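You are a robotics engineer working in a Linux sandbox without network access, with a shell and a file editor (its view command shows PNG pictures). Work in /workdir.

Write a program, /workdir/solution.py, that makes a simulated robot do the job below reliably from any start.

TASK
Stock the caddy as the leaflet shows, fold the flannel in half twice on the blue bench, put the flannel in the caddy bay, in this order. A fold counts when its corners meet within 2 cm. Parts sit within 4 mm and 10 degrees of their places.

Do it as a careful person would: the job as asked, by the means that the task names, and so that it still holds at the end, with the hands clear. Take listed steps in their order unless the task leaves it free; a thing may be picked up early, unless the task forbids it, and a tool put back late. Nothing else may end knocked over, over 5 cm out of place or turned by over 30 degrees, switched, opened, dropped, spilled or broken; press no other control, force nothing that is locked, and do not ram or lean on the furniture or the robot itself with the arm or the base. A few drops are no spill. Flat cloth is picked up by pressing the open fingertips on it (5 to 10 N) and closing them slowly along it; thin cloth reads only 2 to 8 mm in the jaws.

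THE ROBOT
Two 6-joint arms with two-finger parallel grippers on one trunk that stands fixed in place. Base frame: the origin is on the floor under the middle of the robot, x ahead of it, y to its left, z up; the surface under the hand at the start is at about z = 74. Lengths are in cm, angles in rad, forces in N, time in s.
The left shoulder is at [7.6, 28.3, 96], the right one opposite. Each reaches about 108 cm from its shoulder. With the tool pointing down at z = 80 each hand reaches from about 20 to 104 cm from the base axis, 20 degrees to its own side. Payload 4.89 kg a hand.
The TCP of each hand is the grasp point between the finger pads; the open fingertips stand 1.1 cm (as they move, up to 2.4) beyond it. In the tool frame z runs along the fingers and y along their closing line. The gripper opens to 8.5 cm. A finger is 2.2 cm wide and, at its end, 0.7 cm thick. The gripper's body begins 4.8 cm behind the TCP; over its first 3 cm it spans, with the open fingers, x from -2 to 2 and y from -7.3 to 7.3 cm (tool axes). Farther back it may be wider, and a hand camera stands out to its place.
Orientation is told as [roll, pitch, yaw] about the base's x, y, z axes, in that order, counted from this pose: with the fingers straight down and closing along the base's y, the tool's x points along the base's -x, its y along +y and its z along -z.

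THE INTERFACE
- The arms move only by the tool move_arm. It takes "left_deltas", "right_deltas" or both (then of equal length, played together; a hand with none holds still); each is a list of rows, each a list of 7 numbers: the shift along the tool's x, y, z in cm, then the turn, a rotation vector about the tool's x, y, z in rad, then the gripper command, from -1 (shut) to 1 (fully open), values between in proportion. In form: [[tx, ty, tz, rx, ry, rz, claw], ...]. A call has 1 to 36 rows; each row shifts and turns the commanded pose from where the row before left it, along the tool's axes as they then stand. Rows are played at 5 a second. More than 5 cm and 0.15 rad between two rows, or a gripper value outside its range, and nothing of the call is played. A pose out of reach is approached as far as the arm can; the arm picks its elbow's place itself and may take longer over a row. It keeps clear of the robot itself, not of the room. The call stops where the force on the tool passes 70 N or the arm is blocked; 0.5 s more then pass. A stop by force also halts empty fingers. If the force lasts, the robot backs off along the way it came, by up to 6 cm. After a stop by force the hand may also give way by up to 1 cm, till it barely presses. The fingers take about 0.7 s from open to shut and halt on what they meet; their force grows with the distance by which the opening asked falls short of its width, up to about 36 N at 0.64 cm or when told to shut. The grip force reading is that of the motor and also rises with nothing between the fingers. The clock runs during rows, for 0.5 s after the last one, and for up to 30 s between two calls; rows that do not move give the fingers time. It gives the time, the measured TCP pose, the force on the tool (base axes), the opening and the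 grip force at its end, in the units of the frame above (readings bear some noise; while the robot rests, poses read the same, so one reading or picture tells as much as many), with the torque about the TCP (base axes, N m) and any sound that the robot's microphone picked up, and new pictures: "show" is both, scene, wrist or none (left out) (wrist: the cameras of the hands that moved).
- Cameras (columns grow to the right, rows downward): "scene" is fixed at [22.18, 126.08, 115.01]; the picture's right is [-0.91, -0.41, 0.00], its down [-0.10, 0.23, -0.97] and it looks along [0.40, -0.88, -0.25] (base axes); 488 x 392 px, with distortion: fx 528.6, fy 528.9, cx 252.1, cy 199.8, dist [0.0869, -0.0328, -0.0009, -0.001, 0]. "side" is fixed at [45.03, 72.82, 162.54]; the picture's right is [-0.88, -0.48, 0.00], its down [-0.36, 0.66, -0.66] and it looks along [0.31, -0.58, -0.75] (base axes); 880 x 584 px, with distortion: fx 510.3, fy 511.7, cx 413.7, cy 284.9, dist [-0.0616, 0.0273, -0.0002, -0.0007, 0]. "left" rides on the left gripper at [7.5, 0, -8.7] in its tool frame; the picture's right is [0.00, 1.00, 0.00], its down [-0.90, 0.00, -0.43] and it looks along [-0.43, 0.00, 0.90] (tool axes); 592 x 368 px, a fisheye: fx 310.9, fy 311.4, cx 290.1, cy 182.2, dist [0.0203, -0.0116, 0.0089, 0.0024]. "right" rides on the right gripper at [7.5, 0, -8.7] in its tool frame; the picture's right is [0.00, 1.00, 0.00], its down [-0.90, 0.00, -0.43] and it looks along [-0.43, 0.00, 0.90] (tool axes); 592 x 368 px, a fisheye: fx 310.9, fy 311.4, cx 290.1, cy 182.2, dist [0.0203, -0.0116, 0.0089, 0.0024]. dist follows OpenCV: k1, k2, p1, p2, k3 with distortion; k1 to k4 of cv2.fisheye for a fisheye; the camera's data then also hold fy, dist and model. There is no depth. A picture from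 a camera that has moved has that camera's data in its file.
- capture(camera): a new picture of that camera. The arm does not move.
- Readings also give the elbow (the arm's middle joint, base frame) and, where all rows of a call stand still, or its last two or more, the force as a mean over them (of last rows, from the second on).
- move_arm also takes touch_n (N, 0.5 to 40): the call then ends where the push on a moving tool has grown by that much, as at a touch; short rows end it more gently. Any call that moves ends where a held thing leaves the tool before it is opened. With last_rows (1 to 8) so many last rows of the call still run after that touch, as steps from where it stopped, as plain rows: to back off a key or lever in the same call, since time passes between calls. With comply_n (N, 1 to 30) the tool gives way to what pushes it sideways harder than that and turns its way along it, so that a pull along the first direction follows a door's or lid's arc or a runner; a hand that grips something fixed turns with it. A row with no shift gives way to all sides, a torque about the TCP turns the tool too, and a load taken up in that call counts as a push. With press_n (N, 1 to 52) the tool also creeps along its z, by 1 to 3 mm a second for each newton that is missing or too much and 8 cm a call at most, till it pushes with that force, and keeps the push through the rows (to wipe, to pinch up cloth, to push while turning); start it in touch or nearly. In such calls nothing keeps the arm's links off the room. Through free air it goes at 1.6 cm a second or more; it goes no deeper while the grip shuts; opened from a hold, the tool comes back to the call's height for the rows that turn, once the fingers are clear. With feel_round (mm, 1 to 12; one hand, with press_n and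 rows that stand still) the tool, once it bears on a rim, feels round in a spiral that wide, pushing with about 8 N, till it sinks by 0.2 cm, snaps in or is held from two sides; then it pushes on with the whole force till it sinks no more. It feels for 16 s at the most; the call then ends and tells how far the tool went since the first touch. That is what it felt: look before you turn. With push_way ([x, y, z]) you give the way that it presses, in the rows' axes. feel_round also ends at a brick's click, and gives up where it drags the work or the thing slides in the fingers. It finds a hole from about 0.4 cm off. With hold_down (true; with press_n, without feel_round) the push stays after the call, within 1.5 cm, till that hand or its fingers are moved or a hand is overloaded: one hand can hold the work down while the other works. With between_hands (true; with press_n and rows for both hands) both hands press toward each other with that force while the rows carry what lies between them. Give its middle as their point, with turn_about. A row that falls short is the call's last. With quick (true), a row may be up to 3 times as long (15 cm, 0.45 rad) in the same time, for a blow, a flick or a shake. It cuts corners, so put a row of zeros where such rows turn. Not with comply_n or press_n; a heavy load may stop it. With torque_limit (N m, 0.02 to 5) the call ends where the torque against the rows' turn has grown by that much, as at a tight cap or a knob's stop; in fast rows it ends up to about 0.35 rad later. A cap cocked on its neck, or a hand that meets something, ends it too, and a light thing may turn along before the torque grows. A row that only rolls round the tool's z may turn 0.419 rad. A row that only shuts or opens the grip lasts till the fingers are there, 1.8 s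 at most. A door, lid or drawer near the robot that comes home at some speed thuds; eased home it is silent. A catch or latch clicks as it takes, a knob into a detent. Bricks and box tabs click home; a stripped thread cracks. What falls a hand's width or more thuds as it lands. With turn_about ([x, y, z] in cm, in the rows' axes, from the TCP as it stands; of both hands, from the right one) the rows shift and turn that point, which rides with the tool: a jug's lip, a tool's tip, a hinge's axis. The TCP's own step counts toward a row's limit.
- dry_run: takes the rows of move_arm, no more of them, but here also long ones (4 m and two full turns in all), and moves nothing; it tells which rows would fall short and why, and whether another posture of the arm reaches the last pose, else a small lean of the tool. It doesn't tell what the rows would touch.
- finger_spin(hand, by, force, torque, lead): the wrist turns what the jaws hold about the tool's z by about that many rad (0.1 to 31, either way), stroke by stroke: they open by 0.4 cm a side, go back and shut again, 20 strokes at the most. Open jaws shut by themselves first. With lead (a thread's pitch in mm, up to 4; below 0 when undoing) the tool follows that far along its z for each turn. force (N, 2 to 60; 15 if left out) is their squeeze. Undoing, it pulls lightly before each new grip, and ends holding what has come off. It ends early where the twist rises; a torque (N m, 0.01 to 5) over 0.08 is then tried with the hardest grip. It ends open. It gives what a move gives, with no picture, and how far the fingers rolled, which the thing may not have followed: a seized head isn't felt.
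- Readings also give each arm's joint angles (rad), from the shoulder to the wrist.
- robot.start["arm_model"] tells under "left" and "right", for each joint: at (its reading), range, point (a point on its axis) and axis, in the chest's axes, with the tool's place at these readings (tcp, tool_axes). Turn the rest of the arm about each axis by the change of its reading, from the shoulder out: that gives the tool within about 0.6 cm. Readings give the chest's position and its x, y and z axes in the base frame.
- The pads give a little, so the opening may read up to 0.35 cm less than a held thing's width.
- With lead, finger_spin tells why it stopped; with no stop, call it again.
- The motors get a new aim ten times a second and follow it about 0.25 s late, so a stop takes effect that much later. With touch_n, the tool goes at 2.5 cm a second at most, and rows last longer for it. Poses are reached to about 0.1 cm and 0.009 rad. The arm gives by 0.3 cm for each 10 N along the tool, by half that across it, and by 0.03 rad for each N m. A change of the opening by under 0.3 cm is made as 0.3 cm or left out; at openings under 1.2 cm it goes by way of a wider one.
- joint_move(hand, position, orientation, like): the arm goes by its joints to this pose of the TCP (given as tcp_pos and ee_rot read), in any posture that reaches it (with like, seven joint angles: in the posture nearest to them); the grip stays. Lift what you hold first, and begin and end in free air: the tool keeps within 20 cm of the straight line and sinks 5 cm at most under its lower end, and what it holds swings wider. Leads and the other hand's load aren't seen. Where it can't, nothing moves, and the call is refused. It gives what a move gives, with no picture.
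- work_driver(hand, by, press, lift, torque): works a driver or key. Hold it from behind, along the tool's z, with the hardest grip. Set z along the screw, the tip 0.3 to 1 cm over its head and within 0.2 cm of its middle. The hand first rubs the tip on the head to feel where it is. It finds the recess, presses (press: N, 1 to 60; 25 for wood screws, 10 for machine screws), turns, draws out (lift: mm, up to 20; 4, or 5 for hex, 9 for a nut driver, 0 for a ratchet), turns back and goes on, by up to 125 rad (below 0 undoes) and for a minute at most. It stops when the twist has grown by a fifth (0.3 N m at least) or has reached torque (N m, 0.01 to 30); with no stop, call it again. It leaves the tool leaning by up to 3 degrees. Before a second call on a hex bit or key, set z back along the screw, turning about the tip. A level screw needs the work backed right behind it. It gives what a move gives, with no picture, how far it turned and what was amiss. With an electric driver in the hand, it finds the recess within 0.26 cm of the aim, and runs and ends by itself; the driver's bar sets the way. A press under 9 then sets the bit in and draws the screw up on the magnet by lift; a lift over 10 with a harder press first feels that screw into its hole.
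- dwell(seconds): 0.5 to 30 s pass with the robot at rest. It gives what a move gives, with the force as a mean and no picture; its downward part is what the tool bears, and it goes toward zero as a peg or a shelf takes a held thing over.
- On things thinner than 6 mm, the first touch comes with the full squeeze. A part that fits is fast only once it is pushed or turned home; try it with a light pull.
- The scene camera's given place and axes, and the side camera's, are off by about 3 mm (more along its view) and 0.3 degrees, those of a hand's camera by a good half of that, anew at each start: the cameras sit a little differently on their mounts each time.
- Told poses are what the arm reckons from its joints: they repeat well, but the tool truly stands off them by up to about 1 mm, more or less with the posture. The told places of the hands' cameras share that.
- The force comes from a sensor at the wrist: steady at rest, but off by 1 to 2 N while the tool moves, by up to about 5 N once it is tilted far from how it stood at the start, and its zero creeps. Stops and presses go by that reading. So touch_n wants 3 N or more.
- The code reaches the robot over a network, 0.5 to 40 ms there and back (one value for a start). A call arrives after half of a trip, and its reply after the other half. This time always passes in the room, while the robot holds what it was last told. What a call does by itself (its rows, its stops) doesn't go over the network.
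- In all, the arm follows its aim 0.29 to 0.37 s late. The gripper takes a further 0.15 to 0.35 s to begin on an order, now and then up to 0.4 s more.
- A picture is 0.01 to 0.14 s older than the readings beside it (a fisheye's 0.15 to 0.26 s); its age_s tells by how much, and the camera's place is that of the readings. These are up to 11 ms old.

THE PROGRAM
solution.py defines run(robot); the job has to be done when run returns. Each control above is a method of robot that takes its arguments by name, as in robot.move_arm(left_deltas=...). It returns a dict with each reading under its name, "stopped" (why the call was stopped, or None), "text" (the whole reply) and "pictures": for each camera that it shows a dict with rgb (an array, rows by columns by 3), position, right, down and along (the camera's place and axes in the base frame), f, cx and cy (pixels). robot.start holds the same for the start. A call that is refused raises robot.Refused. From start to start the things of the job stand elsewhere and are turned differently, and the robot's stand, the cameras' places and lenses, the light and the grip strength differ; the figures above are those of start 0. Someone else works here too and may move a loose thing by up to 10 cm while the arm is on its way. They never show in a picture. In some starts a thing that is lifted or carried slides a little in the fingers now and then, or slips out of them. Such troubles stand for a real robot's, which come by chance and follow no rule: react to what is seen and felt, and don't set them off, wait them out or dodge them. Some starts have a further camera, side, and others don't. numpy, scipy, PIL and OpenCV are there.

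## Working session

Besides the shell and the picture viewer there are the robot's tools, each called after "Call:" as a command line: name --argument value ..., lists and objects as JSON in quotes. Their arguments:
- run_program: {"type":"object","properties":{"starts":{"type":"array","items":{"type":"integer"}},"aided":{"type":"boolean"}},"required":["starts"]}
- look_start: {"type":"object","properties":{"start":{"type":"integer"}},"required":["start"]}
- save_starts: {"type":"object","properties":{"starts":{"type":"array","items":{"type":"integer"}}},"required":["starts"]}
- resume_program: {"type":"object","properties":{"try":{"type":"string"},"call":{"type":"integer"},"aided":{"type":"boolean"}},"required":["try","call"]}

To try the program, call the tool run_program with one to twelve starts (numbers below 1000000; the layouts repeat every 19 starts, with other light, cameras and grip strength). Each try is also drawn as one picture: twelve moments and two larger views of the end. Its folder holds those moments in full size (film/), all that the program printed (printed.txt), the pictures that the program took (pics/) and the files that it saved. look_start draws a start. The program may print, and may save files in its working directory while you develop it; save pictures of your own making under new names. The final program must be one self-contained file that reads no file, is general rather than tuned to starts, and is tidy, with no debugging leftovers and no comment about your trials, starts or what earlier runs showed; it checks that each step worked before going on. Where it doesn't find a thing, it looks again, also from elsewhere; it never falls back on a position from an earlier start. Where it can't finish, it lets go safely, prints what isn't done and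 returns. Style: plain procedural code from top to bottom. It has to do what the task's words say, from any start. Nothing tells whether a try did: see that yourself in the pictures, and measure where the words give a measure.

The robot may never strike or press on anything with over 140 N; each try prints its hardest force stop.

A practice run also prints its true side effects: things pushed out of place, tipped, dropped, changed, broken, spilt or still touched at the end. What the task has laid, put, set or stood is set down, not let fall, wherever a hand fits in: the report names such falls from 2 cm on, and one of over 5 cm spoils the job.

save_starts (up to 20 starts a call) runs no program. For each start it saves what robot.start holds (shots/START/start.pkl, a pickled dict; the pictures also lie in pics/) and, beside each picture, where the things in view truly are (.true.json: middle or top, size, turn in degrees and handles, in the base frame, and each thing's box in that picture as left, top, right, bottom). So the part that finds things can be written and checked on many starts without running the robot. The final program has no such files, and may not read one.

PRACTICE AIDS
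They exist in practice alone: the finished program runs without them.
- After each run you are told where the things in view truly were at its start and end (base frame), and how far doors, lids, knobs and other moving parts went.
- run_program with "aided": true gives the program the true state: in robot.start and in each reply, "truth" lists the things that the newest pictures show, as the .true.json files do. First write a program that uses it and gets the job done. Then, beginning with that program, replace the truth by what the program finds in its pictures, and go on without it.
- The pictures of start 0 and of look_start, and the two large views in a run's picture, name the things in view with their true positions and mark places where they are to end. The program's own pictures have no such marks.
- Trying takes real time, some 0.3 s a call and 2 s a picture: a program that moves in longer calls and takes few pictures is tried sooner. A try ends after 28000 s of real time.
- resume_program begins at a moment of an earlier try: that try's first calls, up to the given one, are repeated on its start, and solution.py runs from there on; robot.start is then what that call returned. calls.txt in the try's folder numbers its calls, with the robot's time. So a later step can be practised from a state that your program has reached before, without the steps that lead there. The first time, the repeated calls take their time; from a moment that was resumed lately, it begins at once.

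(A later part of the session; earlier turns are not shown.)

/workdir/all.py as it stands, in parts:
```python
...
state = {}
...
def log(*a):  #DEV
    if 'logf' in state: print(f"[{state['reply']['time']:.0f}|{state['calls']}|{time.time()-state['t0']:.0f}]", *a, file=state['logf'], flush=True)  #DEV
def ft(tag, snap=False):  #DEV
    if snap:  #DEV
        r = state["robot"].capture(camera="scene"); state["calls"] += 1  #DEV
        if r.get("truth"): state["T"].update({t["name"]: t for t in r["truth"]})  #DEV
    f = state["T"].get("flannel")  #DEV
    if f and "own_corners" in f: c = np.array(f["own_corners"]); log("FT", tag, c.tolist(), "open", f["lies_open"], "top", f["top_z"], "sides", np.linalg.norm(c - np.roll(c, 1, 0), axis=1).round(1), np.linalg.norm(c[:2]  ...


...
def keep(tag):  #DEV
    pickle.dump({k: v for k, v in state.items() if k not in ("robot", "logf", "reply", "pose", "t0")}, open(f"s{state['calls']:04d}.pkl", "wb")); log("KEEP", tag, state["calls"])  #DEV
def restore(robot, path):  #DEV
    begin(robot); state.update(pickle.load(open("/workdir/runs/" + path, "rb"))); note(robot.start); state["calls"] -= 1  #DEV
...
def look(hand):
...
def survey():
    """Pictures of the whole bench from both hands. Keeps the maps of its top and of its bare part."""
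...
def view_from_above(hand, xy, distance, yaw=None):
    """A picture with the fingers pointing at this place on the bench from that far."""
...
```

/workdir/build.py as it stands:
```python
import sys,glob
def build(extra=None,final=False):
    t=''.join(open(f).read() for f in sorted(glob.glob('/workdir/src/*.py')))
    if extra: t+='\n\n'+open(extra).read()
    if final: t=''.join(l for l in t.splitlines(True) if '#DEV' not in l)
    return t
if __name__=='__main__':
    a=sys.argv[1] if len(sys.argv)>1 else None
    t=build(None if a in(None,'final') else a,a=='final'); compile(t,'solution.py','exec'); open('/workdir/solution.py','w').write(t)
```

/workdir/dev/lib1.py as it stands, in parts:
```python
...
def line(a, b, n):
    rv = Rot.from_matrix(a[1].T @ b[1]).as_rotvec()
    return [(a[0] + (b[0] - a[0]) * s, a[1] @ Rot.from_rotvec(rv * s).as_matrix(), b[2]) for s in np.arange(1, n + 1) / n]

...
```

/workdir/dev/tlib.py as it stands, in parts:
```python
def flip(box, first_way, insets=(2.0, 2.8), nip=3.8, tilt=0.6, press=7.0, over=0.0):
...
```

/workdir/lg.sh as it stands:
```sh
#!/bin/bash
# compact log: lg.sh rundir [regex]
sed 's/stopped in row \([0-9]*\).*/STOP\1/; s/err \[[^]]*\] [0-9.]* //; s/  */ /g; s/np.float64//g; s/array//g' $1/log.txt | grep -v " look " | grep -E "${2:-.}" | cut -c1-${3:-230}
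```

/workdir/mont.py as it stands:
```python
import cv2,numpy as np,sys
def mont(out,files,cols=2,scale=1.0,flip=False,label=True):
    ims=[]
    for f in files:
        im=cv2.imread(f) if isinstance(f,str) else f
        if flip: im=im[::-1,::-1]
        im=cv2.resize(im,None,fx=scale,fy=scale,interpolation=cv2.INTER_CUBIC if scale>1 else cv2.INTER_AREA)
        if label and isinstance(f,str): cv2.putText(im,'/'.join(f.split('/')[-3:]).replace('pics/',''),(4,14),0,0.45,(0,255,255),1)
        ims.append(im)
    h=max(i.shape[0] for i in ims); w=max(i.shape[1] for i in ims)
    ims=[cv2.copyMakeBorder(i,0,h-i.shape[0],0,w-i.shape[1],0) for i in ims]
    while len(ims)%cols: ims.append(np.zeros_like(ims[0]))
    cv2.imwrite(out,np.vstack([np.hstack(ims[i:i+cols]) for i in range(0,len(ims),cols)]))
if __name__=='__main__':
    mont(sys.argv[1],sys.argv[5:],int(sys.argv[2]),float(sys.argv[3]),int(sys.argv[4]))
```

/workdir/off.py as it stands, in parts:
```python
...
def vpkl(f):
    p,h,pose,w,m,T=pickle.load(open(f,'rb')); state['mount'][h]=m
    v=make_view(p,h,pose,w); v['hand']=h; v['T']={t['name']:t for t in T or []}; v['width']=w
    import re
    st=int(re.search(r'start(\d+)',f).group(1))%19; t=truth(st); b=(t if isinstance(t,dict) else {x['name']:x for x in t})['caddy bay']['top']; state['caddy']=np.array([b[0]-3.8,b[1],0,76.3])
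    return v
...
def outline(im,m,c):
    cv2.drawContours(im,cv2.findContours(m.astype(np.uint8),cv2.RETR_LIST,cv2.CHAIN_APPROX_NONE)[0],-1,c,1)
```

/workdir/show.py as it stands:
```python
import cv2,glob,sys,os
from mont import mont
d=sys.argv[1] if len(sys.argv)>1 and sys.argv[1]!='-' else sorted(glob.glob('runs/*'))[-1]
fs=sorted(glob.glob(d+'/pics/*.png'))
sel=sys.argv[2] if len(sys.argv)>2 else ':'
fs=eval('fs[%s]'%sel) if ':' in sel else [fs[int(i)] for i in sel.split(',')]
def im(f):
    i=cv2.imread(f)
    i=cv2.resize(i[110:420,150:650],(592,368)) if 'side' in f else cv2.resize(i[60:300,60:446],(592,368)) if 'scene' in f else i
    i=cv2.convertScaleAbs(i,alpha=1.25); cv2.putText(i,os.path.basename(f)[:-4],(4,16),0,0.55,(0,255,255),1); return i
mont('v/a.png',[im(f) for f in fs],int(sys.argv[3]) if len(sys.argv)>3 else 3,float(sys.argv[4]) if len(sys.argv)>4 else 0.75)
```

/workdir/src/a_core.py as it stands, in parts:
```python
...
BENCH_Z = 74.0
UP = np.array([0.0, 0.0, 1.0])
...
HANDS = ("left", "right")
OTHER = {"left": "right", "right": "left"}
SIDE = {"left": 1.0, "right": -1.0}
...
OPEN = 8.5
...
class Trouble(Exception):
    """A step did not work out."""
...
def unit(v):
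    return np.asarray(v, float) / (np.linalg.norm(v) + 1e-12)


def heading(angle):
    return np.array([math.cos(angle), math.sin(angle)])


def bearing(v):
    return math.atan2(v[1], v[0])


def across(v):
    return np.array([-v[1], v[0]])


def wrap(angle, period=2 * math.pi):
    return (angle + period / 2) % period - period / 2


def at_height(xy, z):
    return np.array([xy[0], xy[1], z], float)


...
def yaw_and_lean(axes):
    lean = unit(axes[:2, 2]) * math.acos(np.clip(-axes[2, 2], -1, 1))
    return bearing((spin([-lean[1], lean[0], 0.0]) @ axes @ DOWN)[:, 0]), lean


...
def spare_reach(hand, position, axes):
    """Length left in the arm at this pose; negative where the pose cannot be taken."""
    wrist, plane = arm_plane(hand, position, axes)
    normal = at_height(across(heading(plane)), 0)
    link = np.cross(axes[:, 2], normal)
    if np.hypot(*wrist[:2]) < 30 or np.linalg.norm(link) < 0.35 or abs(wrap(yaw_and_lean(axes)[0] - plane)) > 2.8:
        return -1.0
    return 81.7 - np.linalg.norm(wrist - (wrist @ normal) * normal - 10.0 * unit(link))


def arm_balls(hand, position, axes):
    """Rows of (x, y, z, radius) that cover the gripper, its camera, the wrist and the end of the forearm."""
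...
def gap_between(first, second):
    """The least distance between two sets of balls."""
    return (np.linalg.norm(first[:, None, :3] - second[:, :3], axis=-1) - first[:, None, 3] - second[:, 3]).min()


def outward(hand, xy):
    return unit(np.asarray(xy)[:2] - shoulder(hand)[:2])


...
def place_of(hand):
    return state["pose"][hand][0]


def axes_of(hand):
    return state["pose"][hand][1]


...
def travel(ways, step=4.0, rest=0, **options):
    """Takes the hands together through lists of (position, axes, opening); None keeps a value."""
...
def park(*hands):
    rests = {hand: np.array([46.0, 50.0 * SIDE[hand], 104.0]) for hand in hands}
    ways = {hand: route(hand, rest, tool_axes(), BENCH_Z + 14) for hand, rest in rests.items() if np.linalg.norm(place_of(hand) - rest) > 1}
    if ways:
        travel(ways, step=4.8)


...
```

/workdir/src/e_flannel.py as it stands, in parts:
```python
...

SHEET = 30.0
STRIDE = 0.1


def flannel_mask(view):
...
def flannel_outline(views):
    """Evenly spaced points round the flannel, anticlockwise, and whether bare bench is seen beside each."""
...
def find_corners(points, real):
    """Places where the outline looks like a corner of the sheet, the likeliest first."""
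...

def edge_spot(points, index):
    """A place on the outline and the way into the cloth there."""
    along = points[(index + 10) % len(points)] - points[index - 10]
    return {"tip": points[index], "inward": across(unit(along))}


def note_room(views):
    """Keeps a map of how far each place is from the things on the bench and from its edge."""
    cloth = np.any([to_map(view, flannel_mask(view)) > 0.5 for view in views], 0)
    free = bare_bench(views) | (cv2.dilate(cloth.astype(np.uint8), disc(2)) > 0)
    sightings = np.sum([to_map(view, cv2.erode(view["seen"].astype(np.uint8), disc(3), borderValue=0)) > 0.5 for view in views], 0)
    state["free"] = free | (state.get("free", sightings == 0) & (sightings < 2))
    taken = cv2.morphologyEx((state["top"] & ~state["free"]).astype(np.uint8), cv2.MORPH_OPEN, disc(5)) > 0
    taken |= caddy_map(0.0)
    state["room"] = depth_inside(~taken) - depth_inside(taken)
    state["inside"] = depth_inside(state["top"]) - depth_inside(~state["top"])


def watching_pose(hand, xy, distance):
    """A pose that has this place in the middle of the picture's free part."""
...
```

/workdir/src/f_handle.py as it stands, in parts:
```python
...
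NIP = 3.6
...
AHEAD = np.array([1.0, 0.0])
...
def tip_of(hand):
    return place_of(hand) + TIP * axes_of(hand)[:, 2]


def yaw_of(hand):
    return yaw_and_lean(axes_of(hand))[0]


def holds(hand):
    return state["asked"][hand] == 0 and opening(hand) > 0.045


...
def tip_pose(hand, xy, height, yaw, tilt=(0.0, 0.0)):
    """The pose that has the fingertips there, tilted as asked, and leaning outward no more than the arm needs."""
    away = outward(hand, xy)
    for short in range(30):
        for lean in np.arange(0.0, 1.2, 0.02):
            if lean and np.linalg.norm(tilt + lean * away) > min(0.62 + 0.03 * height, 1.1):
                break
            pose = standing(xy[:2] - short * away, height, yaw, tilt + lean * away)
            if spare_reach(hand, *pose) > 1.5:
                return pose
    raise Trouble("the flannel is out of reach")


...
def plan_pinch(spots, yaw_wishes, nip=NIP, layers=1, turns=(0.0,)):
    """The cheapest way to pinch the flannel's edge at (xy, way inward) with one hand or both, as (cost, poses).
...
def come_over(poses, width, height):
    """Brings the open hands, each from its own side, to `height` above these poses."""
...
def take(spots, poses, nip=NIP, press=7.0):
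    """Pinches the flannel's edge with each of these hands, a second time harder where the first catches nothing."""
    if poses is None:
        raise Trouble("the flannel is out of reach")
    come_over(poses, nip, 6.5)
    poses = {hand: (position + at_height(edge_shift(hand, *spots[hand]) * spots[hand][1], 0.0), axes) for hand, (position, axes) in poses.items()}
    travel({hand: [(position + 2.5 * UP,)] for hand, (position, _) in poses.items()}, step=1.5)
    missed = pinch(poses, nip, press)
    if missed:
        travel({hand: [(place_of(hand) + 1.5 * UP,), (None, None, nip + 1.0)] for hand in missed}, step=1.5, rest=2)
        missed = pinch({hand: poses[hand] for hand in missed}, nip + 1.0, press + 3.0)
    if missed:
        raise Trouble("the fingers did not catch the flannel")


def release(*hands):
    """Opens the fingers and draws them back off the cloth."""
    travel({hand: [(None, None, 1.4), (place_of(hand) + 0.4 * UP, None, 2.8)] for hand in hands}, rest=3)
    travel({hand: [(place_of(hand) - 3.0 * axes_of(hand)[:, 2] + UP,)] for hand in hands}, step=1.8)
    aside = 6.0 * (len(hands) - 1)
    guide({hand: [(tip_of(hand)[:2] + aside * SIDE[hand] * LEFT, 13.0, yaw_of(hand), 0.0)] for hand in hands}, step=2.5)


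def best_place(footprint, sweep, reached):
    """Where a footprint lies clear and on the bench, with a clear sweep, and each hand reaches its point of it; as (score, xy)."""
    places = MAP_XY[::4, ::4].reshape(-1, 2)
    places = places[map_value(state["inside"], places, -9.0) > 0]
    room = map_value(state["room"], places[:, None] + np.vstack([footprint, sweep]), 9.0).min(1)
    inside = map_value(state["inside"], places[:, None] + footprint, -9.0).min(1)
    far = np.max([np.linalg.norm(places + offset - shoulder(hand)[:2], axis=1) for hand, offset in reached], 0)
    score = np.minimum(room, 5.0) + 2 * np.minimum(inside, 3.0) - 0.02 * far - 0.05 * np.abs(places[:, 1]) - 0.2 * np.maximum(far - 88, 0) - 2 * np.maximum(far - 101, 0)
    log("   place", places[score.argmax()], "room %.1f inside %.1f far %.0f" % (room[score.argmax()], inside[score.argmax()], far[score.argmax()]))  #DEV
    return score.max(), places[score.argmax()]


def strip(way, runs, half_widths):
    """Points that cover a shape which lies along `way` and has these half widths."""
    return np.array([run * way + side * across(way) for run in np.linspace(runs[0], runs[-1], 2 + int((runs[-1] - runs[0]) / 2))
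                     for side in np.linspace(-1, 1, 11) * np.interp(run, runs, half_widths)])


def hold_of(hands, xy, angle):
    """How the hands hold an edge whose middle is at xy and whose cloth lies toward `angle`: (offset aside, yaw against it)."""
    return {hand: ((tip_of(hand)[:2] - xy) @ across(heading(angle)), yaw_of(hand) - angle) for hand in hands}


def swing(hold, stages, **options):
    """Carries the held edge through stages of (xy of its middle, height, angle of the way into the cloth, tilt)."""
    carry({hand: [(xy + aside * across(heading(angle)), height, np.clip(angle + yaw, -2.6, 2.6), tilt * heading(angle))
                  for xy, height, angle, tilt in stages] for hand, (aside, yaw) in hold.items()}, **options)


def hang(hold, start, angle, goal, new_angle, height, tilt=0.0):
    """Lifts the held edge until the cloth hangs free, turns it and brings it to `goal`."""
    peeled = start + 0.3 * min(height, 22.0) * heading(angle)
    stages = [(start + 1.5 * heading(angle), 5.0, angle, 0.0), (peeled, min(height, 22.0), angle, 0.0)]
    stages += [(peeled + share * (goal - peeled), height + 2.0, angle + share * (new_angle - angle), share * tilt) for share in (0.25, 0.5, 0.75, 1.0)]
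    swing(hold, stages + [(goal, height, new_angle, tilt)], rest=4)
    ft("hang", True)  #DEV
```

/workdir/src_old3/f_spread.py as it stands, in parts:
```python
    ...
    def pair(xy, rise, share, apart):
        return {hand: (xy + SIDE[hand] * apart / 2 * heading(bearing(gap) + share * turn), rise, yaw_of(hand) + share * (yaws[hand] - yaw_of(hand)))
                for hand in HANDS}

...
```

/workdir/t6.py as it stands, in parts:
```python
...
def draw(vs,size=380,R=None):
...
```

View /workdir/v/a.png

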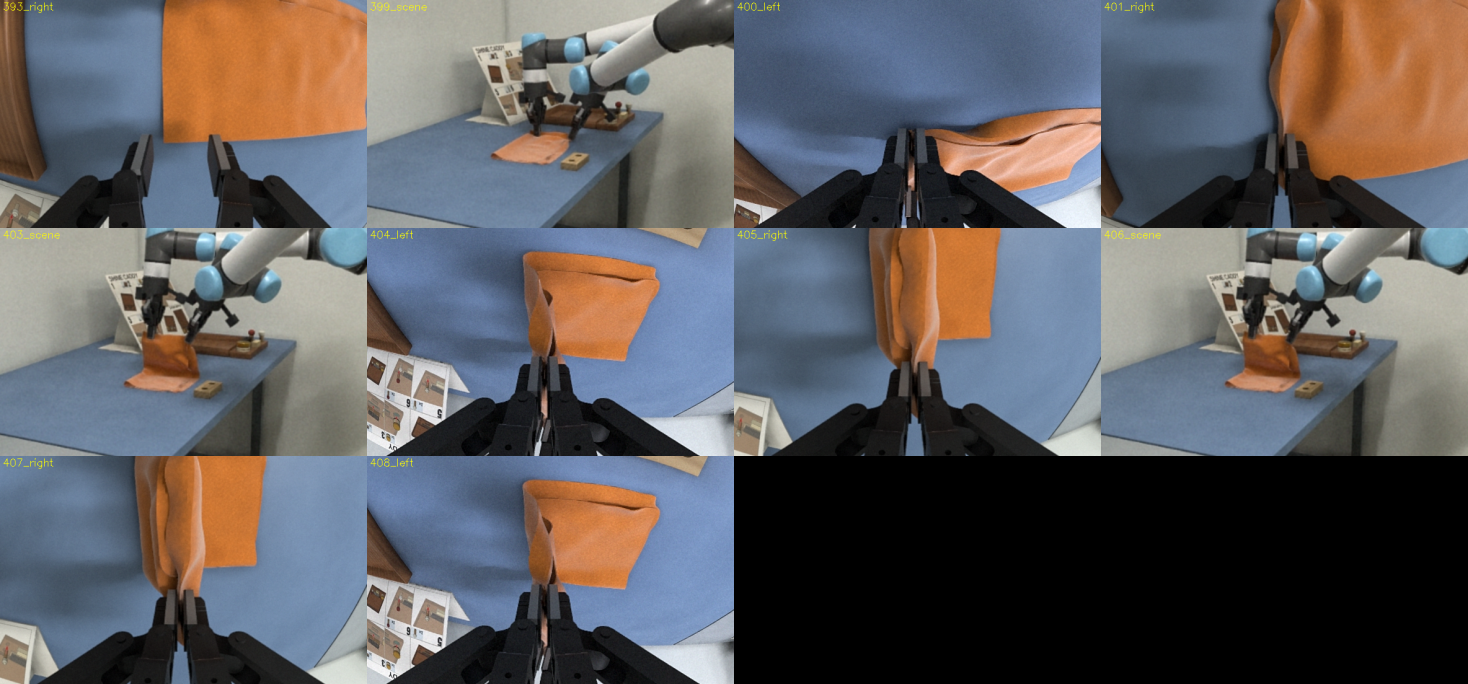

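```bash
cd /workdir && cat dev/tlib.py > dev/e26.py; cat >> dev/e26.py <<'E'
def run(robot):
    restore(robot, "027_start0/s0339.pkl"); state["lenient"] = True
    try:
        state["box"] = flip(*state["box"]); keep("fold2")
        view_from_above("right", state["box"][0][0], 14.0)
    except Trouble as t:
        log("END", t); ft("trouble", True); look("right"); look("left")
E
python3 build.py dev/e26.py
```

```text
(no output)
```

Call:
resume_program --try "027_start0" --call 339 --aided true

```text
start 0: the program ran to its end; ended at 579 s after 18 calls; force stops 0; side effects: flannel is still touched; picture: runs/029_start0/film.png
truly, at the start (base frame, cm): cream jar middle [77.6, 42.9, 76.3], turned -107.0 degrees; welt brush middle [89.7, 31.7, 75.9], turned -58.0 degrees; suede eraser middle [73.2, 13.4, 75.7], turned 69.0 degrees; white dauber middle [62.6, 19.9, 76.9], turned -127.0 degrees; red dauber middle [77.7, 27.4, 76.9], turned 180.0 degrees; flannel middle [91.1, 15.1, 75.8], its own corners [[97.4, 22.6, 74.4], [95.0, 13.3, 74.1], [95.9, 4.3, 76.1], [80.1, 21.1, 74.1]], 28% lying open; blue bench top [94.7, -9.7, 74.0], turned -90.0 degrees; caddy bay top [86.2, -43.2, 74.5], turned -90.0 degrees; dauber block middle [67.2, 7.3, 75.0], turned -90.0 degrees; shine caddy middle [82.4, -43.2, 75.5], turned -90.0 degrees
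truly, at the end (base frame, cm): cream jar middle [70.9, -35.3, 76.8], turned -137.0 degrees; welt brush middle [72.9, -44.5, 76.4], turned -90.0 degrees; suede eraser middle [68.9, -44.3, 76.2], turned 90.0 degrees; white dauber middle [69.0, -51.7, 77.3], turned -142.0 degrees; red dauber middle [72.9, -51.7, 77.3], turned 156.0 degrees; flannel middle [81.0, 39.6, 75.0], its own corners [[80.2, 47.7, 74.7], [81.5, 47.9, 76.1], [81.0, 46.6, 74.9], [78.9, 46.3, 74.1]], 21% lying open; blue bench top [94.7, -9.7, 74.0], turned -90.0 degrees; caddy bay top [86.2, -43.2, 74.5], turned -90.0 degrees; nail tin middle [82.2, 66.5, 74.8], turned -90.0 degrees; spool middle [92.7, 66.5, 75.1], turned -90.0 degrees; laces middle [72.2, 66.5, 74.9], turned -85.0 degrees; dauber block middle [67.2, 7.3, 75.0], turned -90.0 degrees; dubbin tin middle [82.2, 76.0, 74.8], turned -90.0 degrees; heel middle [92.7, 76.0, 74.8], turned -82.0 degrees; glue middle [72.2, 76.0, 74.9], turned -85.0 degrees; spares box inner wall middle [82.2, 87.6, 74.1], turned to -0.0 degrees (shut 90.0, open 0.0)
truly, parts that move: spares box inner wall turns from 90 (shut) to 0 (open) degrees: -0 at the start, -0 to -0 on the way, -0 at the end
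```

```bash
cd /workdir; d=$(ls -d runs/* | tail -1); ./lg.sh $d "opt|FT|PINCH|END|BOX|edge|bay|KEEP|REL|TEXT" 200; ls $d/pics | wc -l; python3 show.py - 2: 4 0.62
```

```text
[548|339|0] opt [66.56 21.89] 0.83 0.6
[548|339|0] opt [86.03 43.2 ] 0.83 inf
[554|341|9] edge shift left -0.0 0.18
[554|342|11] edge shift right -0.51 -0.44
[570|346|84] PINCH left [63.49 26.4 ] 3.8 h 0.34 w 0.64 12.1 ypl [-0.74 0.2 -0.1 ]
[570|346|84] PINCH right [70.36 19.41] 3.8 h 0.24 w 0.84 35.7 ypl [ 2.4 -0.12 0.19]
[570|347|85] FT pinched [[80.6, 47.1, 75.2], [61.6, 27.3, 75.2], [62.9, 26.9, 74.6], [79.1, 46.3, 74.1]] open 0.45 top 76.2 sides [ 2. 27.4 1.5 25.3] [26.9 25.9]
[570|347|85] REL pinched left [63.49 26.4 74.64] 0.64
[570|347|85] REL pinched right [70.36 19.41 74.42] 0.84
[574|351|113] FT top [[80.7, 47.2, 75.2], [72.6, 38.6, 86.0], [73.1, 38.0, 85.3], [79.1, 46.3, 74.1]] open 0.26 top 86.8 sides [ 2.1 16. 1. 15.2] [15.6 15.6]
[574|351|113] REL top left [73.71 37.54 85.24] 0.25
[574|351|113] REL top right [80.8 30.95 85.33] 0.28
[574|353|117] END [85.75 42.53] 3.882 n 106 [-0.03 0.2 ] corners [90.74 37.06] [80.75 47.99]
[579|354|143] END the flannel slipped out of the fingers
[579|355|144] FT trouble [[80.2, 47.7, 74.6], [81.5, 47.9, 76.0], [81.0, 46.6, 74.9], [78.9, 46.3, 74.1]] open 0.21 top 78.1 sides [2. 1.9 1.8 2.3] [1.4 3.6]
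24
```

View /workdir/v/a.png

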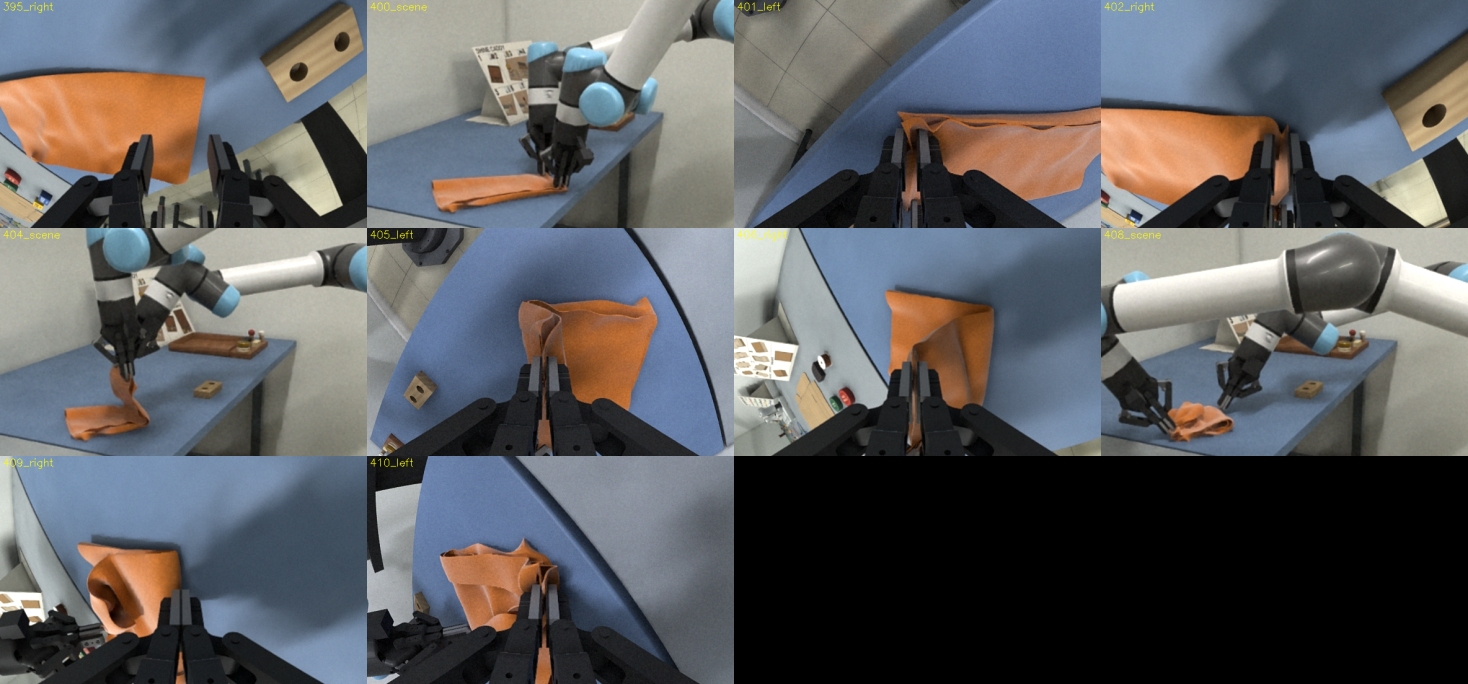

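```bash
cd /workdir
for s in 0 1 2 3 4 5 10 12; do echo "== $s"; grep -E "KITE|SPAN|FT overview|TROUBLE" runs/011_start$s/log.txt | sed -E 's/np.float64//g; s/array//g; s/\[\[.*\]\] open/open/; s/sides.*//; s/  */ /g' | cut -c1-170 | head -12; done; sed -n '/^def edge_pairs/,/^def lay_half/p' src_old2/g_fold.py; cat t6.py
```

```text
== 0
[307|219|395] FT overview open 0.28 top 79.9 
[343|233|494] FT overview open 0.45 top 77.4 
[357|242|523] TROUBLE the fingers met something beside the flannel
[379|252|564] FT overview open 0.37 top 77.6 
[420|268|711] SPAN 27.690144656163657 -> 33.1489527001443 w [0.17, 0.2] flipped False {'left': ((-1.5707963267948963), 0.8508382342213086), 'right': ((1.5707963267948966)
[438|277|763] FT overview open 0.51 top 77.2 
[493|296|910] SPAN 25.9846508024198 -> 26.354030247877425 w [0.28, 0.2] flipped True {'left': ((-1.5707963267948966), -0.05382294951315236), 'right': ((1.5707963267948966
[515|305|979] FT overview open 0.58 top 76.7 
[560|321|1172] TROUBLE the fingers did not catch the flannel
[584|331|1257] FT overview open 0.46 top 77.8 
[632|350|1455] SPAN 30.163964821044335 -> 31.074498974133267 w [0.25, 0.25] flipped False {'left': ((-1.5707963267948963), 0.06709390285455807), 'right': ((1.570796326794
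[652|362|1516] FT overview open 0.35 top 76.7 
== 1
[236|163|314] TROUBLE the white dauber slipped out of the fingers
[258|181|345] TROUBLE the fingers met something beside the white dauber
[266|190|357] TROUBLE the fingers met something beside the white dauber
[275|199|369] TROUBLE the fingers met something beside the white dauber
[285|208|385] TROUBLE the fingers met something beside the white dauber
[294|217|401] TROUBLE the fingers met something beside the white dauber
== 2
[139|89|207] TROUBLE the brush slipped out of the fingers
[158|103|233] TROUBLE the grip on the brush failed
[179|118|260] TROUBLE the grip on the brush failed
[199|131|280] TROUBLE the grip on the brush failed
[220|146|300] TROUBLE the grip on the brush failed
== 3
[341|247|493] FT overview open 0.26 top 80.6 
[353|251|510] TROUBLE the fingers met something beside the flannel
[364|257|532] FT overview open 0.26 top 80.6 
[375|261|548] TROUBLE the fingers met something beside the flannel
[386|267|561] FT overview open 0.26 top 80.6 
[399|271|570] TROUBLE the fingers met something beside the flannel
[410|277|579] FT overview open 0.26 top 80.6 
[417|281|585] TROUBLE the fingers met something beside the flannel
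[428|287|595] FT overview open 0.26 top 80.6 
[439|291|605] TROUBLE the fingers met something beside the flannel
[450|297|615] FT overview open 0.26 top 80.6 
[467|304|679] TROUBLE an arm was stopped while it carried the flannel
== 4
[137|90|194] TROUBLE the grip on the brush failed
[245|170|335] TROUBLE the fingers met something beside the white dauber
[252|179|346] TROUBLE the fingers met something beside the white dauber
[259|188|356] TROUBLE the fingers met something beside the white dauber
[266|197|368] TROUBLE the fingers met something beside the white dauber
[273|206|381] TROUBLE the fingers met something beside the white dauber
[280|215|394] TROUBLE the fingers met something beside the white dauber
== 5
[293|209|423] FT overview open 0.26 top 79.9 
[321|217|506] TROUBLE the fingers did not catch the flannel
[332|223|525] FT overview open 0.31 top 79.8 
[365|239|620] TROUBLE the fingers did not catch the flannel
[392|252|694] FT overview open 0.31 top 78.9 
[419|260|783] TROUBLE the fingers did not catch the flannel
[432|266|804] FT overview open 0.32 top 80.9 
[452|273|869] TROUBLE an arm was stopped while it carried the flannel
[474|286|920] FT overview open 0.22 top 79.3 
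[502|294|1015] TROUBLE the fingers did not catch the flannel
[515|300|1045] FT overview open 0.25 top 79.9 
[542|308|1168] TROUBLE the fingers did not catch the flannel
== 10
[323|225|414] FT overview open 0.26 top 80.6 
[340|232|462] TROUBLE an arm was stopped while it carried the flannel
[360|245|502] FT overview open 0.2 top 79.7 
[384|252|563] TROUBLE an arm was stopped while it carried the flannel
[404|265|620] FT overview open 0.21 top 79.7 
[416|269|638] TROUBLE the fingers met something beside the flannel
[426|275|653] FT overview open 0.21 top 79.7 
[432|279|664] TROUBLE the fingers met something beside the flannel
[442|285|680] FT overview open 0.21 top 79.7 
[447|289|687] TROUBLE the fingers met something beside the flannel
[458|295|699] FT overview open 0.21 top 79.7 
[464|299|709] TROUBLE the fingers met something beside the flannel
== 12
[50|29|79] TROUBLE the grip on the jar failed
[277|195|385] TROUBLE the grip on the white dauber failed
[294|210|407] TROUBLE the grip on the white dauber failed
[312|225|432] TROUBLE the grip on the white dauber failed
[330|240|452] TROUBLE the grip on the white dauber failed
[344|252|471] TROUBLE the grip on the white dauber failed
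def edge_pairs(points, real):
    """A corner and the farthest place of an edge that starts at it, as (merit, the two spots, whether both are corners)."""
    corners, pairs = find_corners(points, real), []
    for corner in corners:
        for index, arm in enumerate(corner["arms"]):
            if corner["score"] < 0.2 or corner["lengths"][index] < 3.5:
                continue
            for other in corners:
                gap = other["apex"] - corner["apex"]
                if abs(np.linalg.norm(gap) - SHEET + 0.6) < 1.5 and unit(gap) @ arm > 0.96 and unit(gap) @ other["arms"][1 - index] < -0.96:
                    pairs.append((corner["score"] + 2.0 + other["score"], (corner, other), True))
            run, off = (points - corner["apex"]) @ arm, (points - corner["apex"]) @ across(arm)
            facing = np.array([across(unit(way)) for way in np.roll(points, -10, 0) - np.roll(points, 10, 0)]) @ corner["arms"][1 - index]
            onward = real & (np.abs(off) < 0.4 + 0.05 * run) & (facing > 0.9) & (run < SHEET - 5)
            if onward.any() and run[onward].max() > 20:
                far = np.argmax(run * onward)
                pairs.append((corner["score"] + 0.1 * (run[far] - SHEET), (corner, edge_spot(points, far)), False))
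    return pairs


def choose_pair(points, real, trailing):
    """The best two spots of one edge that the hands can take: (spots, the way into the cloth along x, both are corners)."""
    flat = cv2.contourArea(points.astype(np.float32)) > 0.9 * SHEET ** 2
    choices = []
    for merit, pair, corners in edge_pairs(points, real):
        spots = dict(zip(HANDS, sorted(pair, key=lambda spot: -spot["tip"][1])))
        gap = spots["left"]["tip"] - spots["right"]["tip"]
        inward = AHEAD * np.sign(-across(gap) @ (pair[0]["inward"] + pair[1]["inward"]))
        if gap[1] > 15 and all(within_reach(hand, spot) for hand, spot in spots.items()):
            choices.append((merit + (3.0 * inward[0] if flat else -1.0 * inward @ trailing), spots, inward, corners))
    choices.sort(key=lambda choice: -choice[0])
    log("choices", flat, round(cv2.contourArea(points.astype(np.float32))), [(round(c[0], 1), c[1]["left"]["tip"], c[1]["right"]["tip"], c[2][0], c[3]) for c in choices[:4]])  #DEV
    return choices[0][1:] if choices else None


def lay_half(near, way, offsets, yaws):
from off import *
import time
def draw(vs,size=380,R=None):
    pts,real=flannel_outline(vs); cs=find_corners(pts,real); v=vs[0]
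    c=(pts.min(0)+pts.max(0))/2; R=R or max((pts.max(0)-pts.min(0)).max()/2+4,12); k=size/(2*R)
    g=np.stack(np.mgrid[:size,:size],-1); xy=c+R-g/k
    px=project(v,np.concatenate([xy,np.full((size,size,1),74.1)],-1)).astype(np.float32)
    im=cv2.remap(bgr(v),px[...,0],px[...,1],cv2.INTER_LINEAR)
    P=lambda p: tuple(int(x) for x in ((c+R-np.asarray(p)[:2])*k)[::-1])
    for p,r in zip(pts[::4],real[::4]): cv2.circle(im,P(p),1,(0,255,0) if r else (0,0,255),-1)
    T=vs[-1]['T'].get('flannel') or v['T'].get('flannel')
    if T:
        for i,q in enumerate(T['own_corners']): cv2.circle(im,P(q),5,(255,255,255),1)
    for q in cs:
        for a,l in zip(q['arms'],q['lengths']): cv2.line(im,P(q['apex']),P(q['apex']+a*min(l,3)),(0,255,255),1)
        cv2.putText(im,f"{q['score']:.1f}",P(q['apex']+q['inward']*3),0,0.45,(255,255,255),1)
    return im,P,pts,real
if __name__=='__main__':
    fs=[['005_start0/v0002','005_start0/v0003','005_start0/v0005','005_start0/v0006'],['008_start0/v0017','008_start0/v0018'],['009_start0/v0019','009_start0/v0020'],['009_start0/v0035','009_start0/v0036'],['010_start0/v0013'],['010_start0/v0039'],['007_start0/v0010'],['005_start7/v0146']]
    ims=[]
    for f in fs:
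        t=time.time(); ims.append(draw([vpkl('runs/'+x+'.pkl') for x in f])[0]); print(time.time()-t)
    mont('v/a.png',ims,4,0.9)
```

```bash
cd /workdir && python3 - <<'E'
s=open('src/a_core.py').read()
s=s.replace("or abs(wrap(yaw_and_lean(axes)[0] - plane)) > 2.8:","or abs(yaw_and_lean(axes)[0] - plane) > 2.8:")
open('src/a_core.py','w').write(s)

s=open('src/f_handle.py').read()
s=s.replace('''    away = outward(hand, xy)
    for short in range(30):''','''    away = outward(hand, xy)
    plane = bearing(away) + 0.17 * SIDE[hand]
    yaw = np.clip(yaw, max(plane - 2.7, -3.0), min(plane + 2.7, 3.0))
    for short in range(30):''')
s=s.replace("height, np.clip(angle + yaw, -2.6, 2.6), tilt","height, angle + yaw, tilt")
s=s.replace("score = np.minimum(room, 5.0) + 2 * np.minimum(inside, 3.0) - 0.02 * far - 0.05 * np.abs(places[:, 1]) - 0.2 * np.maximum(far - 88, 0) - 2 * np.maximum(far - 101, 0)",
 "score = np.minimum(room, 4.0) + 2 * np.minimum(inside, 2.5) - 0.02 * far - 0.2 * np.maximum(far - 90, 0) - 2 * np.maximum(far - 102, 0)")
s+='''

def drag_down(hold, end, angle, free, floor=0.0, spare=5.0, tilts=(0.0, 0.5)):
    """Lays down the cloth that hangs `free` below the fingertips, so that it trails toward `angle` from `end`."""
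    stages = ((0.55 * free + 0.8 * spare, 0.55 * free, 0.33), (0.6 * spare, 2.2, 1.0), (0.0, 1.2, 1.0))
    swing(hold, [(end + run * heading(angle), floor + height, angle, np.interp(share, (0, 1), tilts)) for run, height, share in stages],
          step=0.8 + free / 22)
'''
open('src/f_handle.py','w').write(s)

s=open('src/e_flannel.py').read()
s=s.replace("SHEET = 30.0\n","SHORT_SIDE, LONG_SIDE = 29.4, 33.0\n")
i=s.index('def edge_spot'); j=s.index('def note_room')
s=s[:i]+'''def inward_ways(points):
    """The way into the cloth at each point of the outline."""
    along = np.roll(points, -10, 0) - np.roll(points, 10, 0)
    return along[:, ::-1] * [-1, 1] / (np.linalg.norm(along, axis=1, keepdims=True) + 1e-9)


def find_edges(points, real):
    """Edges of the sheet that the outline follows from a corner on.

    Each has a spot (xy, way inward) beside the corner and one as far along as it shows, and how far these are from the corners.
    """
    inward = inward_ways(points)
    corners = [corner for corner in find_corners(points, real) if corner["score"] > -0.4 and abs(corner["angle"] - math.pi / 2) < 0.4]
    edges = []
    for corner, index in ((corner, index) for corner in corners for index in (0, 1)):
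        arm = corner["arms"][index]
        normal = across(arm) * (1 - 2 * index)
        run, off = (points - corner["apex"]) @ arm, (points - corner["apex"]) @ normal
        follows = real & (np.abs(off) < 0.7 + 0.08 * run) & (inward @ normal > 0.85) & (run < LONG_SIDE + 1)
        steady = ndimage.uniform_filter1d(follows.astype(float), 25, mode="wrap") > 0.9
        if not (steady & (np.abs(run - INSET) < 1.0)).any():
            continue
        gaps = [(other, other["apex"] - corner["apex"]) for other in corners]
        ends = [other for other, gap in gaps if SHORT_SIDE - 2.5 < np.linalg.norm(gap) < LONG_SIDE + 1
                and min(unit(gap) @ arm, -unit(gap) @ other["arms"][1 - index]) > 0.97]
        shown = run[follows].max()
        aims = [corner["apex"] + INSET * arm, corner["apex"] + min(shown - 1.3, max(SHORT_SIDE - INSET, shown - INSET + 0.5)) * arm]
        if ends:
            aims[1] = ends[0]["apex"] + INSET * ends[0]["arms"][1 - index]
        picks = [np.argmin(np.linalg.norm(points - aim, axis=1) + 100 * ~steady) for aim in aims]
        insets = [np.linalg.norm(points[pick] - end["apex"]) for pick, end in zip(picks, [corner] + ends)]
        whole = len(insets) == 2 and max(insets) < INSET + 1.5
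        edges.append({"spots": [(points[pick], unit(inward[pick] + normal)) for pick in picks], "insets": insets, "whole": whole,
                      "span": np.linalg.norm(points[picks[0]] - points[picks[1]]),
                      "score": min(end["score"] for end in [corner] + ends[:whole])})
    return edges


'''+s[j:]
s=s.replace("STRIDE = 0.1\n","STRIDE = 0.1\nINSET = 4.0\n")
open('src/e_flannel.py','w').write(s)

open('src/g_spread.py','w').write('''

# ---------------------------------------------------------------- spreading the flannel

def plan_pair(pair, nip=NIP, layers=1, turns=(0.0,)):
    """The cheapest way for both hands to take these two spots and then stand side by side, as (cost, spots, poses)."""
    options = [(math.inf, None, None)]
    for first, second in (pair, pair[::-1]):
        turn = wrap(bearing(first[0] - second[0]) - math.pi / 2)
        if abs(turn) < 1.8:
            spots = {"left": first, "right": second}
            cost, poses = plan_pinch(spots, {hand: turn - SIDE[hand] * math.pi / 2 for hand in HANDS}, nip, layers, turns)
            options.append((cost + 0.3 * abs(turn), spots, poses))
    return min(options, key=lambda option: option[0])


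def pair_hold(inward):
    """The middle between the hands, the angle from there into the cloth, and how they hold it."""
    gap = (tip_of("left") - tip_of("right"))[:2]
    middle, angle = tip_of("right")[:2] + gap / 2, bearing(across(gap) * np.sign(across(gap) @ inward))
    return middle, angle, hold_of(HANDS, middle, angle)


def lay_out(inward, free, width):
    """Hangs the flannel from both hands and drags it down onto the bench, flat as far as this hold allows."""
    middle, angle, hold = pair_hold(inward)
    plans = []
    for slant in np.arange(-0.9, 1.0, 0.3):
        way = np.sign(hold["left"][0]) * heading(slant)
        footprint = strip(way, (-2.0, free), (width / 2,) * 2)
        reached = [(hand, run * way + aside * across(way)) for hand, (aside, _) in hold.items() for run in (0.0, free + 6.0)]
        score, end = best_place(footprint, footprint + 3.0 * way, reached)
        plans.append((score - abs(slant), end, angle + wrap(bearing(way) - angle)))
    _, end, new_angle = max(plans, key=lambda plan: plan[0])
    log("lay", end, round(new_angle, 2), round(_, 1))  #DEV
    state["flannel"] = end + free / 2 * heading(new_angle)
    hang(hold, middle, angle, end + (free + 6.0) * heading(new_angle), new_angle, free + 2.5)
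    drag_down(hold, end, new_angle, free)
    release(*HANDS)


def draw_out(hand):
    """Hangs the flannel from one hand and drags it down toward that hand's side. Gives the way that it trails."""
    plans = []
    for slant in (0.7, 1.0, 1.3, 1.6):
        way = -heading(SIDE[hand] * slant)
        footprint = strip(way, (0.0, 24.0, 38.0), (3.0, 9.0, 5.0))
        score, end = best_place(footprint, footprint + 3.0 * way, [(hand, 0.0 * way), (hand, 43.0 * way), (OTHER[hand], 38.0 * way)])
        plans.append((score + slant, end, way))
    _, end, way = max(plans, key=lambda plan: plan[0])
    log("draw", hand, end, way, round(_, 1))  #DEV
    state["flannel"] = end + 19.0 * way
    start, angle = tip_of(hand)[:2], state["inward", hand]
    new_angle = angle + wrap(bearing(way) - angle + yaw_of(hand)) - yaw_of(hand)
    hold = hold_of([hand], start, angle)
    hang(hold, start, angle, end + 43.0 * way, new_angle, 42.0)
    drag_down(hold, end, new_angle, 38.0, tilts=(0.0, 0.2))
    return way


def plan_single(hands, points, real, aims):
    """The best pinch on the outline near one of the (aim, merit) and clear of all corners, as (spots, poses)."""
    inward, tips = inward_ways(points), [corner["tip"] for corner in find_corners(points, real)] + [np.zeros(2)]
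    usable = ndimage.minimum_filter1d(real, 21, mode="wrap") & (np.linalg.norm(points[:, None] - tips, axis=-1).min(1) > INSET)
    worth = np.max([merit - 0.5 * np.linalg.norm(points - aim, axis=1) for aim, merit in aims], 0)
    options = [(-math.inf, None, None)]
    for index in sorted(np.nonzero(usable)[0][::10], key=lambda index: -worth[index]):
        for hand in hands if worth[index] > max(option[0] for option in options) else ():
            spots = {hand: (points[index], inward[index])}
            cost, poses = plan_pinch(spots, {hand: 0.0}, turns=(0.0, -0.3, 0.3, -0.6, 0.6))
            options.append((worth[index] - cost - 0.02 * abs(points[index][1] - 30 * SIDE[hand]), spots, poses))
    return max(options, key=lambda option: option[0])[1:]


def beside_corners(points, real, near=None):
    """(aim, merit) on the edges that leave the outline's corners, the farther from the tip the better."""
    return [(corner["apex"] + np.clip(length - 2.0, INSET, 8.0) * arm, corner["score"] + 0.15 * min(length, 10.0))
            for corner in find_corners(points, real) if near is None or np.linalg.norm(corner["tip"] - near) < 4.0
            for arm, length in zip(corner["arms"], corner["lengths"])]


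def open_out(points, real):
    """Draws the flannel out long, takes its far end with the other hand and lays it down with one fold, so that edges show."""
    spots, poses = plan_single(HANDS, points, real, beside_corners(points, real) + [(points[points[:, 0].argmin()], -2.0)])
    for least in (33.0, 30.0, 25.0):
        if spots is None:
            raise Trouble("no edge of the flannel is in reach")
        hand, = spots
        park(OTHER[hand])
        take(spots, poses)
        way, held = draw_out(hand), tip_of(hand)[:2]
        travel({OTHER[hand]: [(*watching_pose(OTHER[hand], held + 30.0 * way, 32.0), OPEN)]}, step=4.8, rest=2)
        points, real = flannel_outline([look(OTHER[hand])])
        farthest = points[((points - held) @ way).argmax()]
        spots, poses = plan_single([OTHER[hand]], points, real, beside_corners(points, real, farthest) + [(farthest, -2.0)])
        log("KITE", round(np.linalg.norm(farthest - held), 1), farthest, spots); ft("kite")  #DEV
        if spots and np.linalg.norm(farthest - held) > least and gap_between(
                arm_balls(hand, *state["pose"][hand]), arm_balls(OTHER[hand], *poses[OTHER[hand]])) > 3.0:
            take(spots, poses)
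            lay_out(AHEAD if tip_of("left")[0] + tip_of("right")[0] < 120.0 else -AHEAD, 25.0, 32.0)
            return
        release(hand)


def choose_edge(points, real):
    """The edge that is most worth taking with both hands, with its spots and poses, or None."""
    options = []
    for edge in sorted(find_edges(points, real), key=lambda edge: -edge["span"])[:8]:
        if edge["span"] > 10.0:
            cost, spots, poses = plan_pair(edge["spots"], turns=(0.0, -0.35, 0.35))
            log("edge", [spot[0] for spot in edge["spots"]], round(edge["span"], 1), edge["whole"], round(edge["score"], 1), round(cost, 1))  #DEV
            if poses:
                options.append((min(edge["span"], 21.0) + 8.0 * edge["whole"] + 3.0 * edge["score"] - 2.0 * cost, edge, spots, poses))
    return max(options, key=lambda option: option[0])[1:] if options else None


def lower_flannel():
    """After a mishap: lays down what the hands still hold, and takes them up."""
    holding = [hand for hand in HANDS if holds(hand)]
    empty = [hand for hand in HANDS if hand not in holding]
    if empty:
        travel({hand: [(None, None, max(state["asked"][hand], 3.0))] for hand in empty}, rest=2)
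        travel({hand: [(place_of(hand) - 4.0 * axes_of(hand)[:, 2] + 4.0 * UP,)] for hand in empty}, step=2.0)
        park(*empty)
    try:
        if len(holding) == 2:
            lay_out(heading(state["inward", "left"]), LONG_SIDE - 3.0, SHORT_SIDE)
        elif holding:
            draw_out(*holding)
            release(*holding)
    except Trouble:
        travel({hand: [(at_height(place_of(hand), BENCH_Z + 6.0),)] for hand in holding}, step=2.0, touch_n=8.0)
        release(*holding)


def find_flannel():
    views = survey()
    note_room(views)
    state["flannel"] = flannel_outline(views)[0].mean(0)
''')
s=open('src/f_handle.py').read()
s=s.replace('''    come_over(poses, nip, 6.5)
''','''    state.update({("inward", hand): bearing(inward) for hand, (_, inward) in spots.items()})
    come_over(poses, nip, 6.5)
''')
s=s.replace('''                  for xy, height, angle, tilt in stages] for hand, (aside, yaw) in hold.items()}, **options)
''','''                  for xy, height, angle, tilt in stages] for hand, (aside, yaw) in hold.items()}, **options)
    state.update({("inward", hand): stages[-1][2] for hand in hold})
''')
open('src/f_handle.py','w').write(s)
E
cat > t14.py <<'E'
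from t6 import *
import re
fs=sys.argv[1:]
ims=[]
for f in fs:
    d,n=f.split(':'); ns=[int(x) for x in n.split(',')]
    vs=[vpkl(f'runs/{d}/v{x:04d}.pkl') for x in ns]
    im,P,pts,real=draw(vs,330)
    for e in find_edges(pts,real):
        if e['span']>8:
            cv2.line(im,P(e['spots'][0][0]),P(e['spots'][1][0]),(255,0,255) if e['whole'] else (255,128,0),2)
    cv2.putText(im,f.replace('_start','s'),(2,12),0,0.4,(0,255,255),1); ims.append(im)
mont('v/a.png',ims,min(len(ims),5) if len(ims)!=6 else 3,0.9)
E
for s in 0 3 5 10; do grep -B2 "FT overview" runs/011_start$s/log.txt | grep look | awk -F'|' '{printf "%s ",$2}'; echo; done; grep -B2 "FT overview" runs/014_start0/log.txt | grep look | awk -F'|' '{printf "%s ",$2}'
```

```text
218 219 232 233 251 252 276 277 304 305 330 331 361 362 383 384 
246 247 256 257 266 267 276 277 286 287 296 297 316 317 336 337 
208 209 222 223 251 252 265 266 285 286 299 300 313 314 336 337 
224 225 244 245 264 265 274 275 284 285 294 295 304 305 314 315 
277 278 308 309 
```

```bash
cd /workdir && python3 t14.py 011_start0:218,219 011_start0:232,233 011_start0:251,252 011_start0:276,277 011_start0:304,305 011_start0:330,331 011_start0:361,362 011_start0:383,384 014_start0:277,278 014_start0:308,309 011_start3:246,247 011_start5:208,209 011_start10:224,225 011_start5:251,252 011_start5:313,314
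```

```text
Traceback (most recent call last):
  File "/workdir/t14.py", line 9, in <module>
    for e in find_edges(pts,real):
             ~~~~~~~~~~^^^^^^^^^^
  File "/workdir/all.py", line 1045, in find_edges
    "score": min(end["score"] for end in [corner] + ends[:whole])})
                                                    ~~~~^^^^^^^^
TypeError: slice indices must be integers or None or have an __index__ method
```

View /workdir/v/a.png

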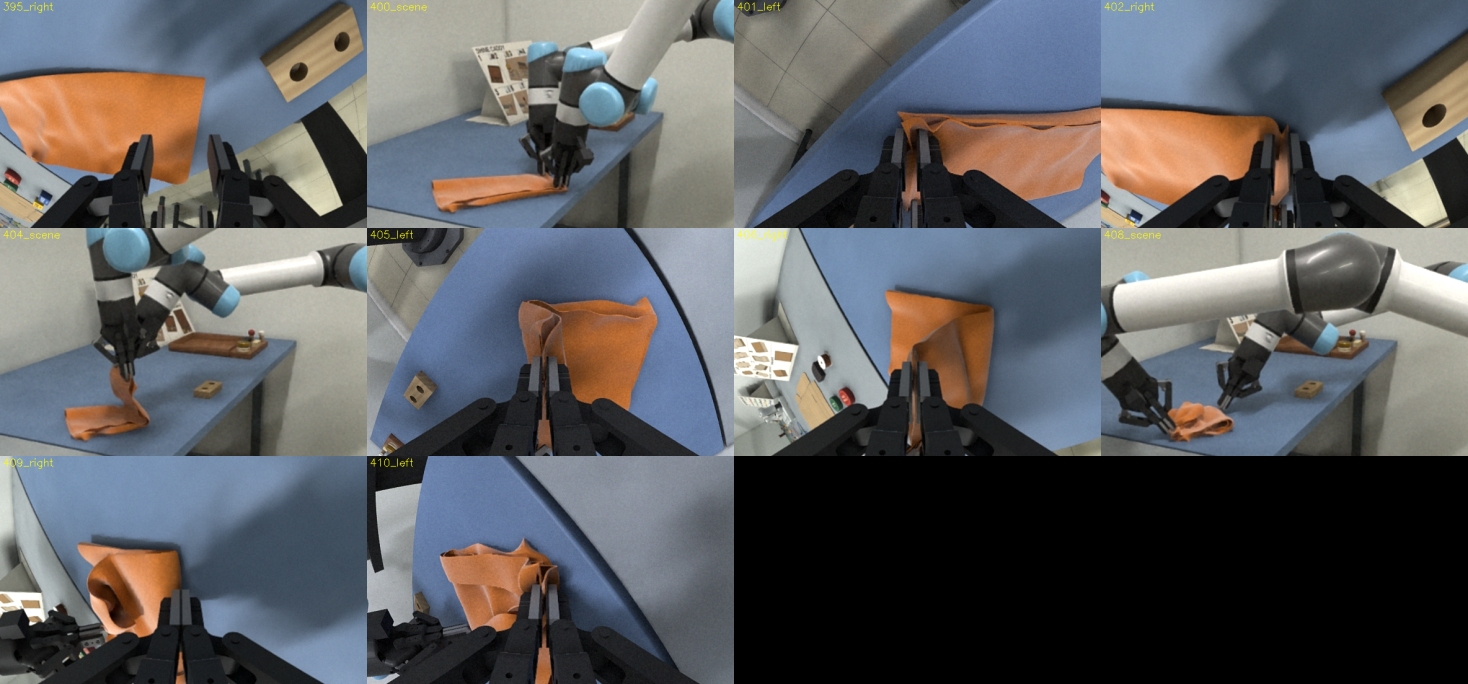

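```bash
cd /workdir && sed -i 's/\[corner\] + ends\[:whole\])/[corner] + (ends[:1] if whole else []))/' src/e_flannel.py && rm v/a.png && python3 t14.py 011_start0:218,219 011_start0:232,233 011_start0:251,252 011_start0:276,277 011_start0:304,305 011_start0:330,331 011_start0:361,362 011_start0:383,384 014_start0:277,278 014_start0:308,309 011_start3:246,247 011_start5:208,209 011_start10:224,225 011_start5:251,252 011_start5:313,314
```

```text
(no output)
```

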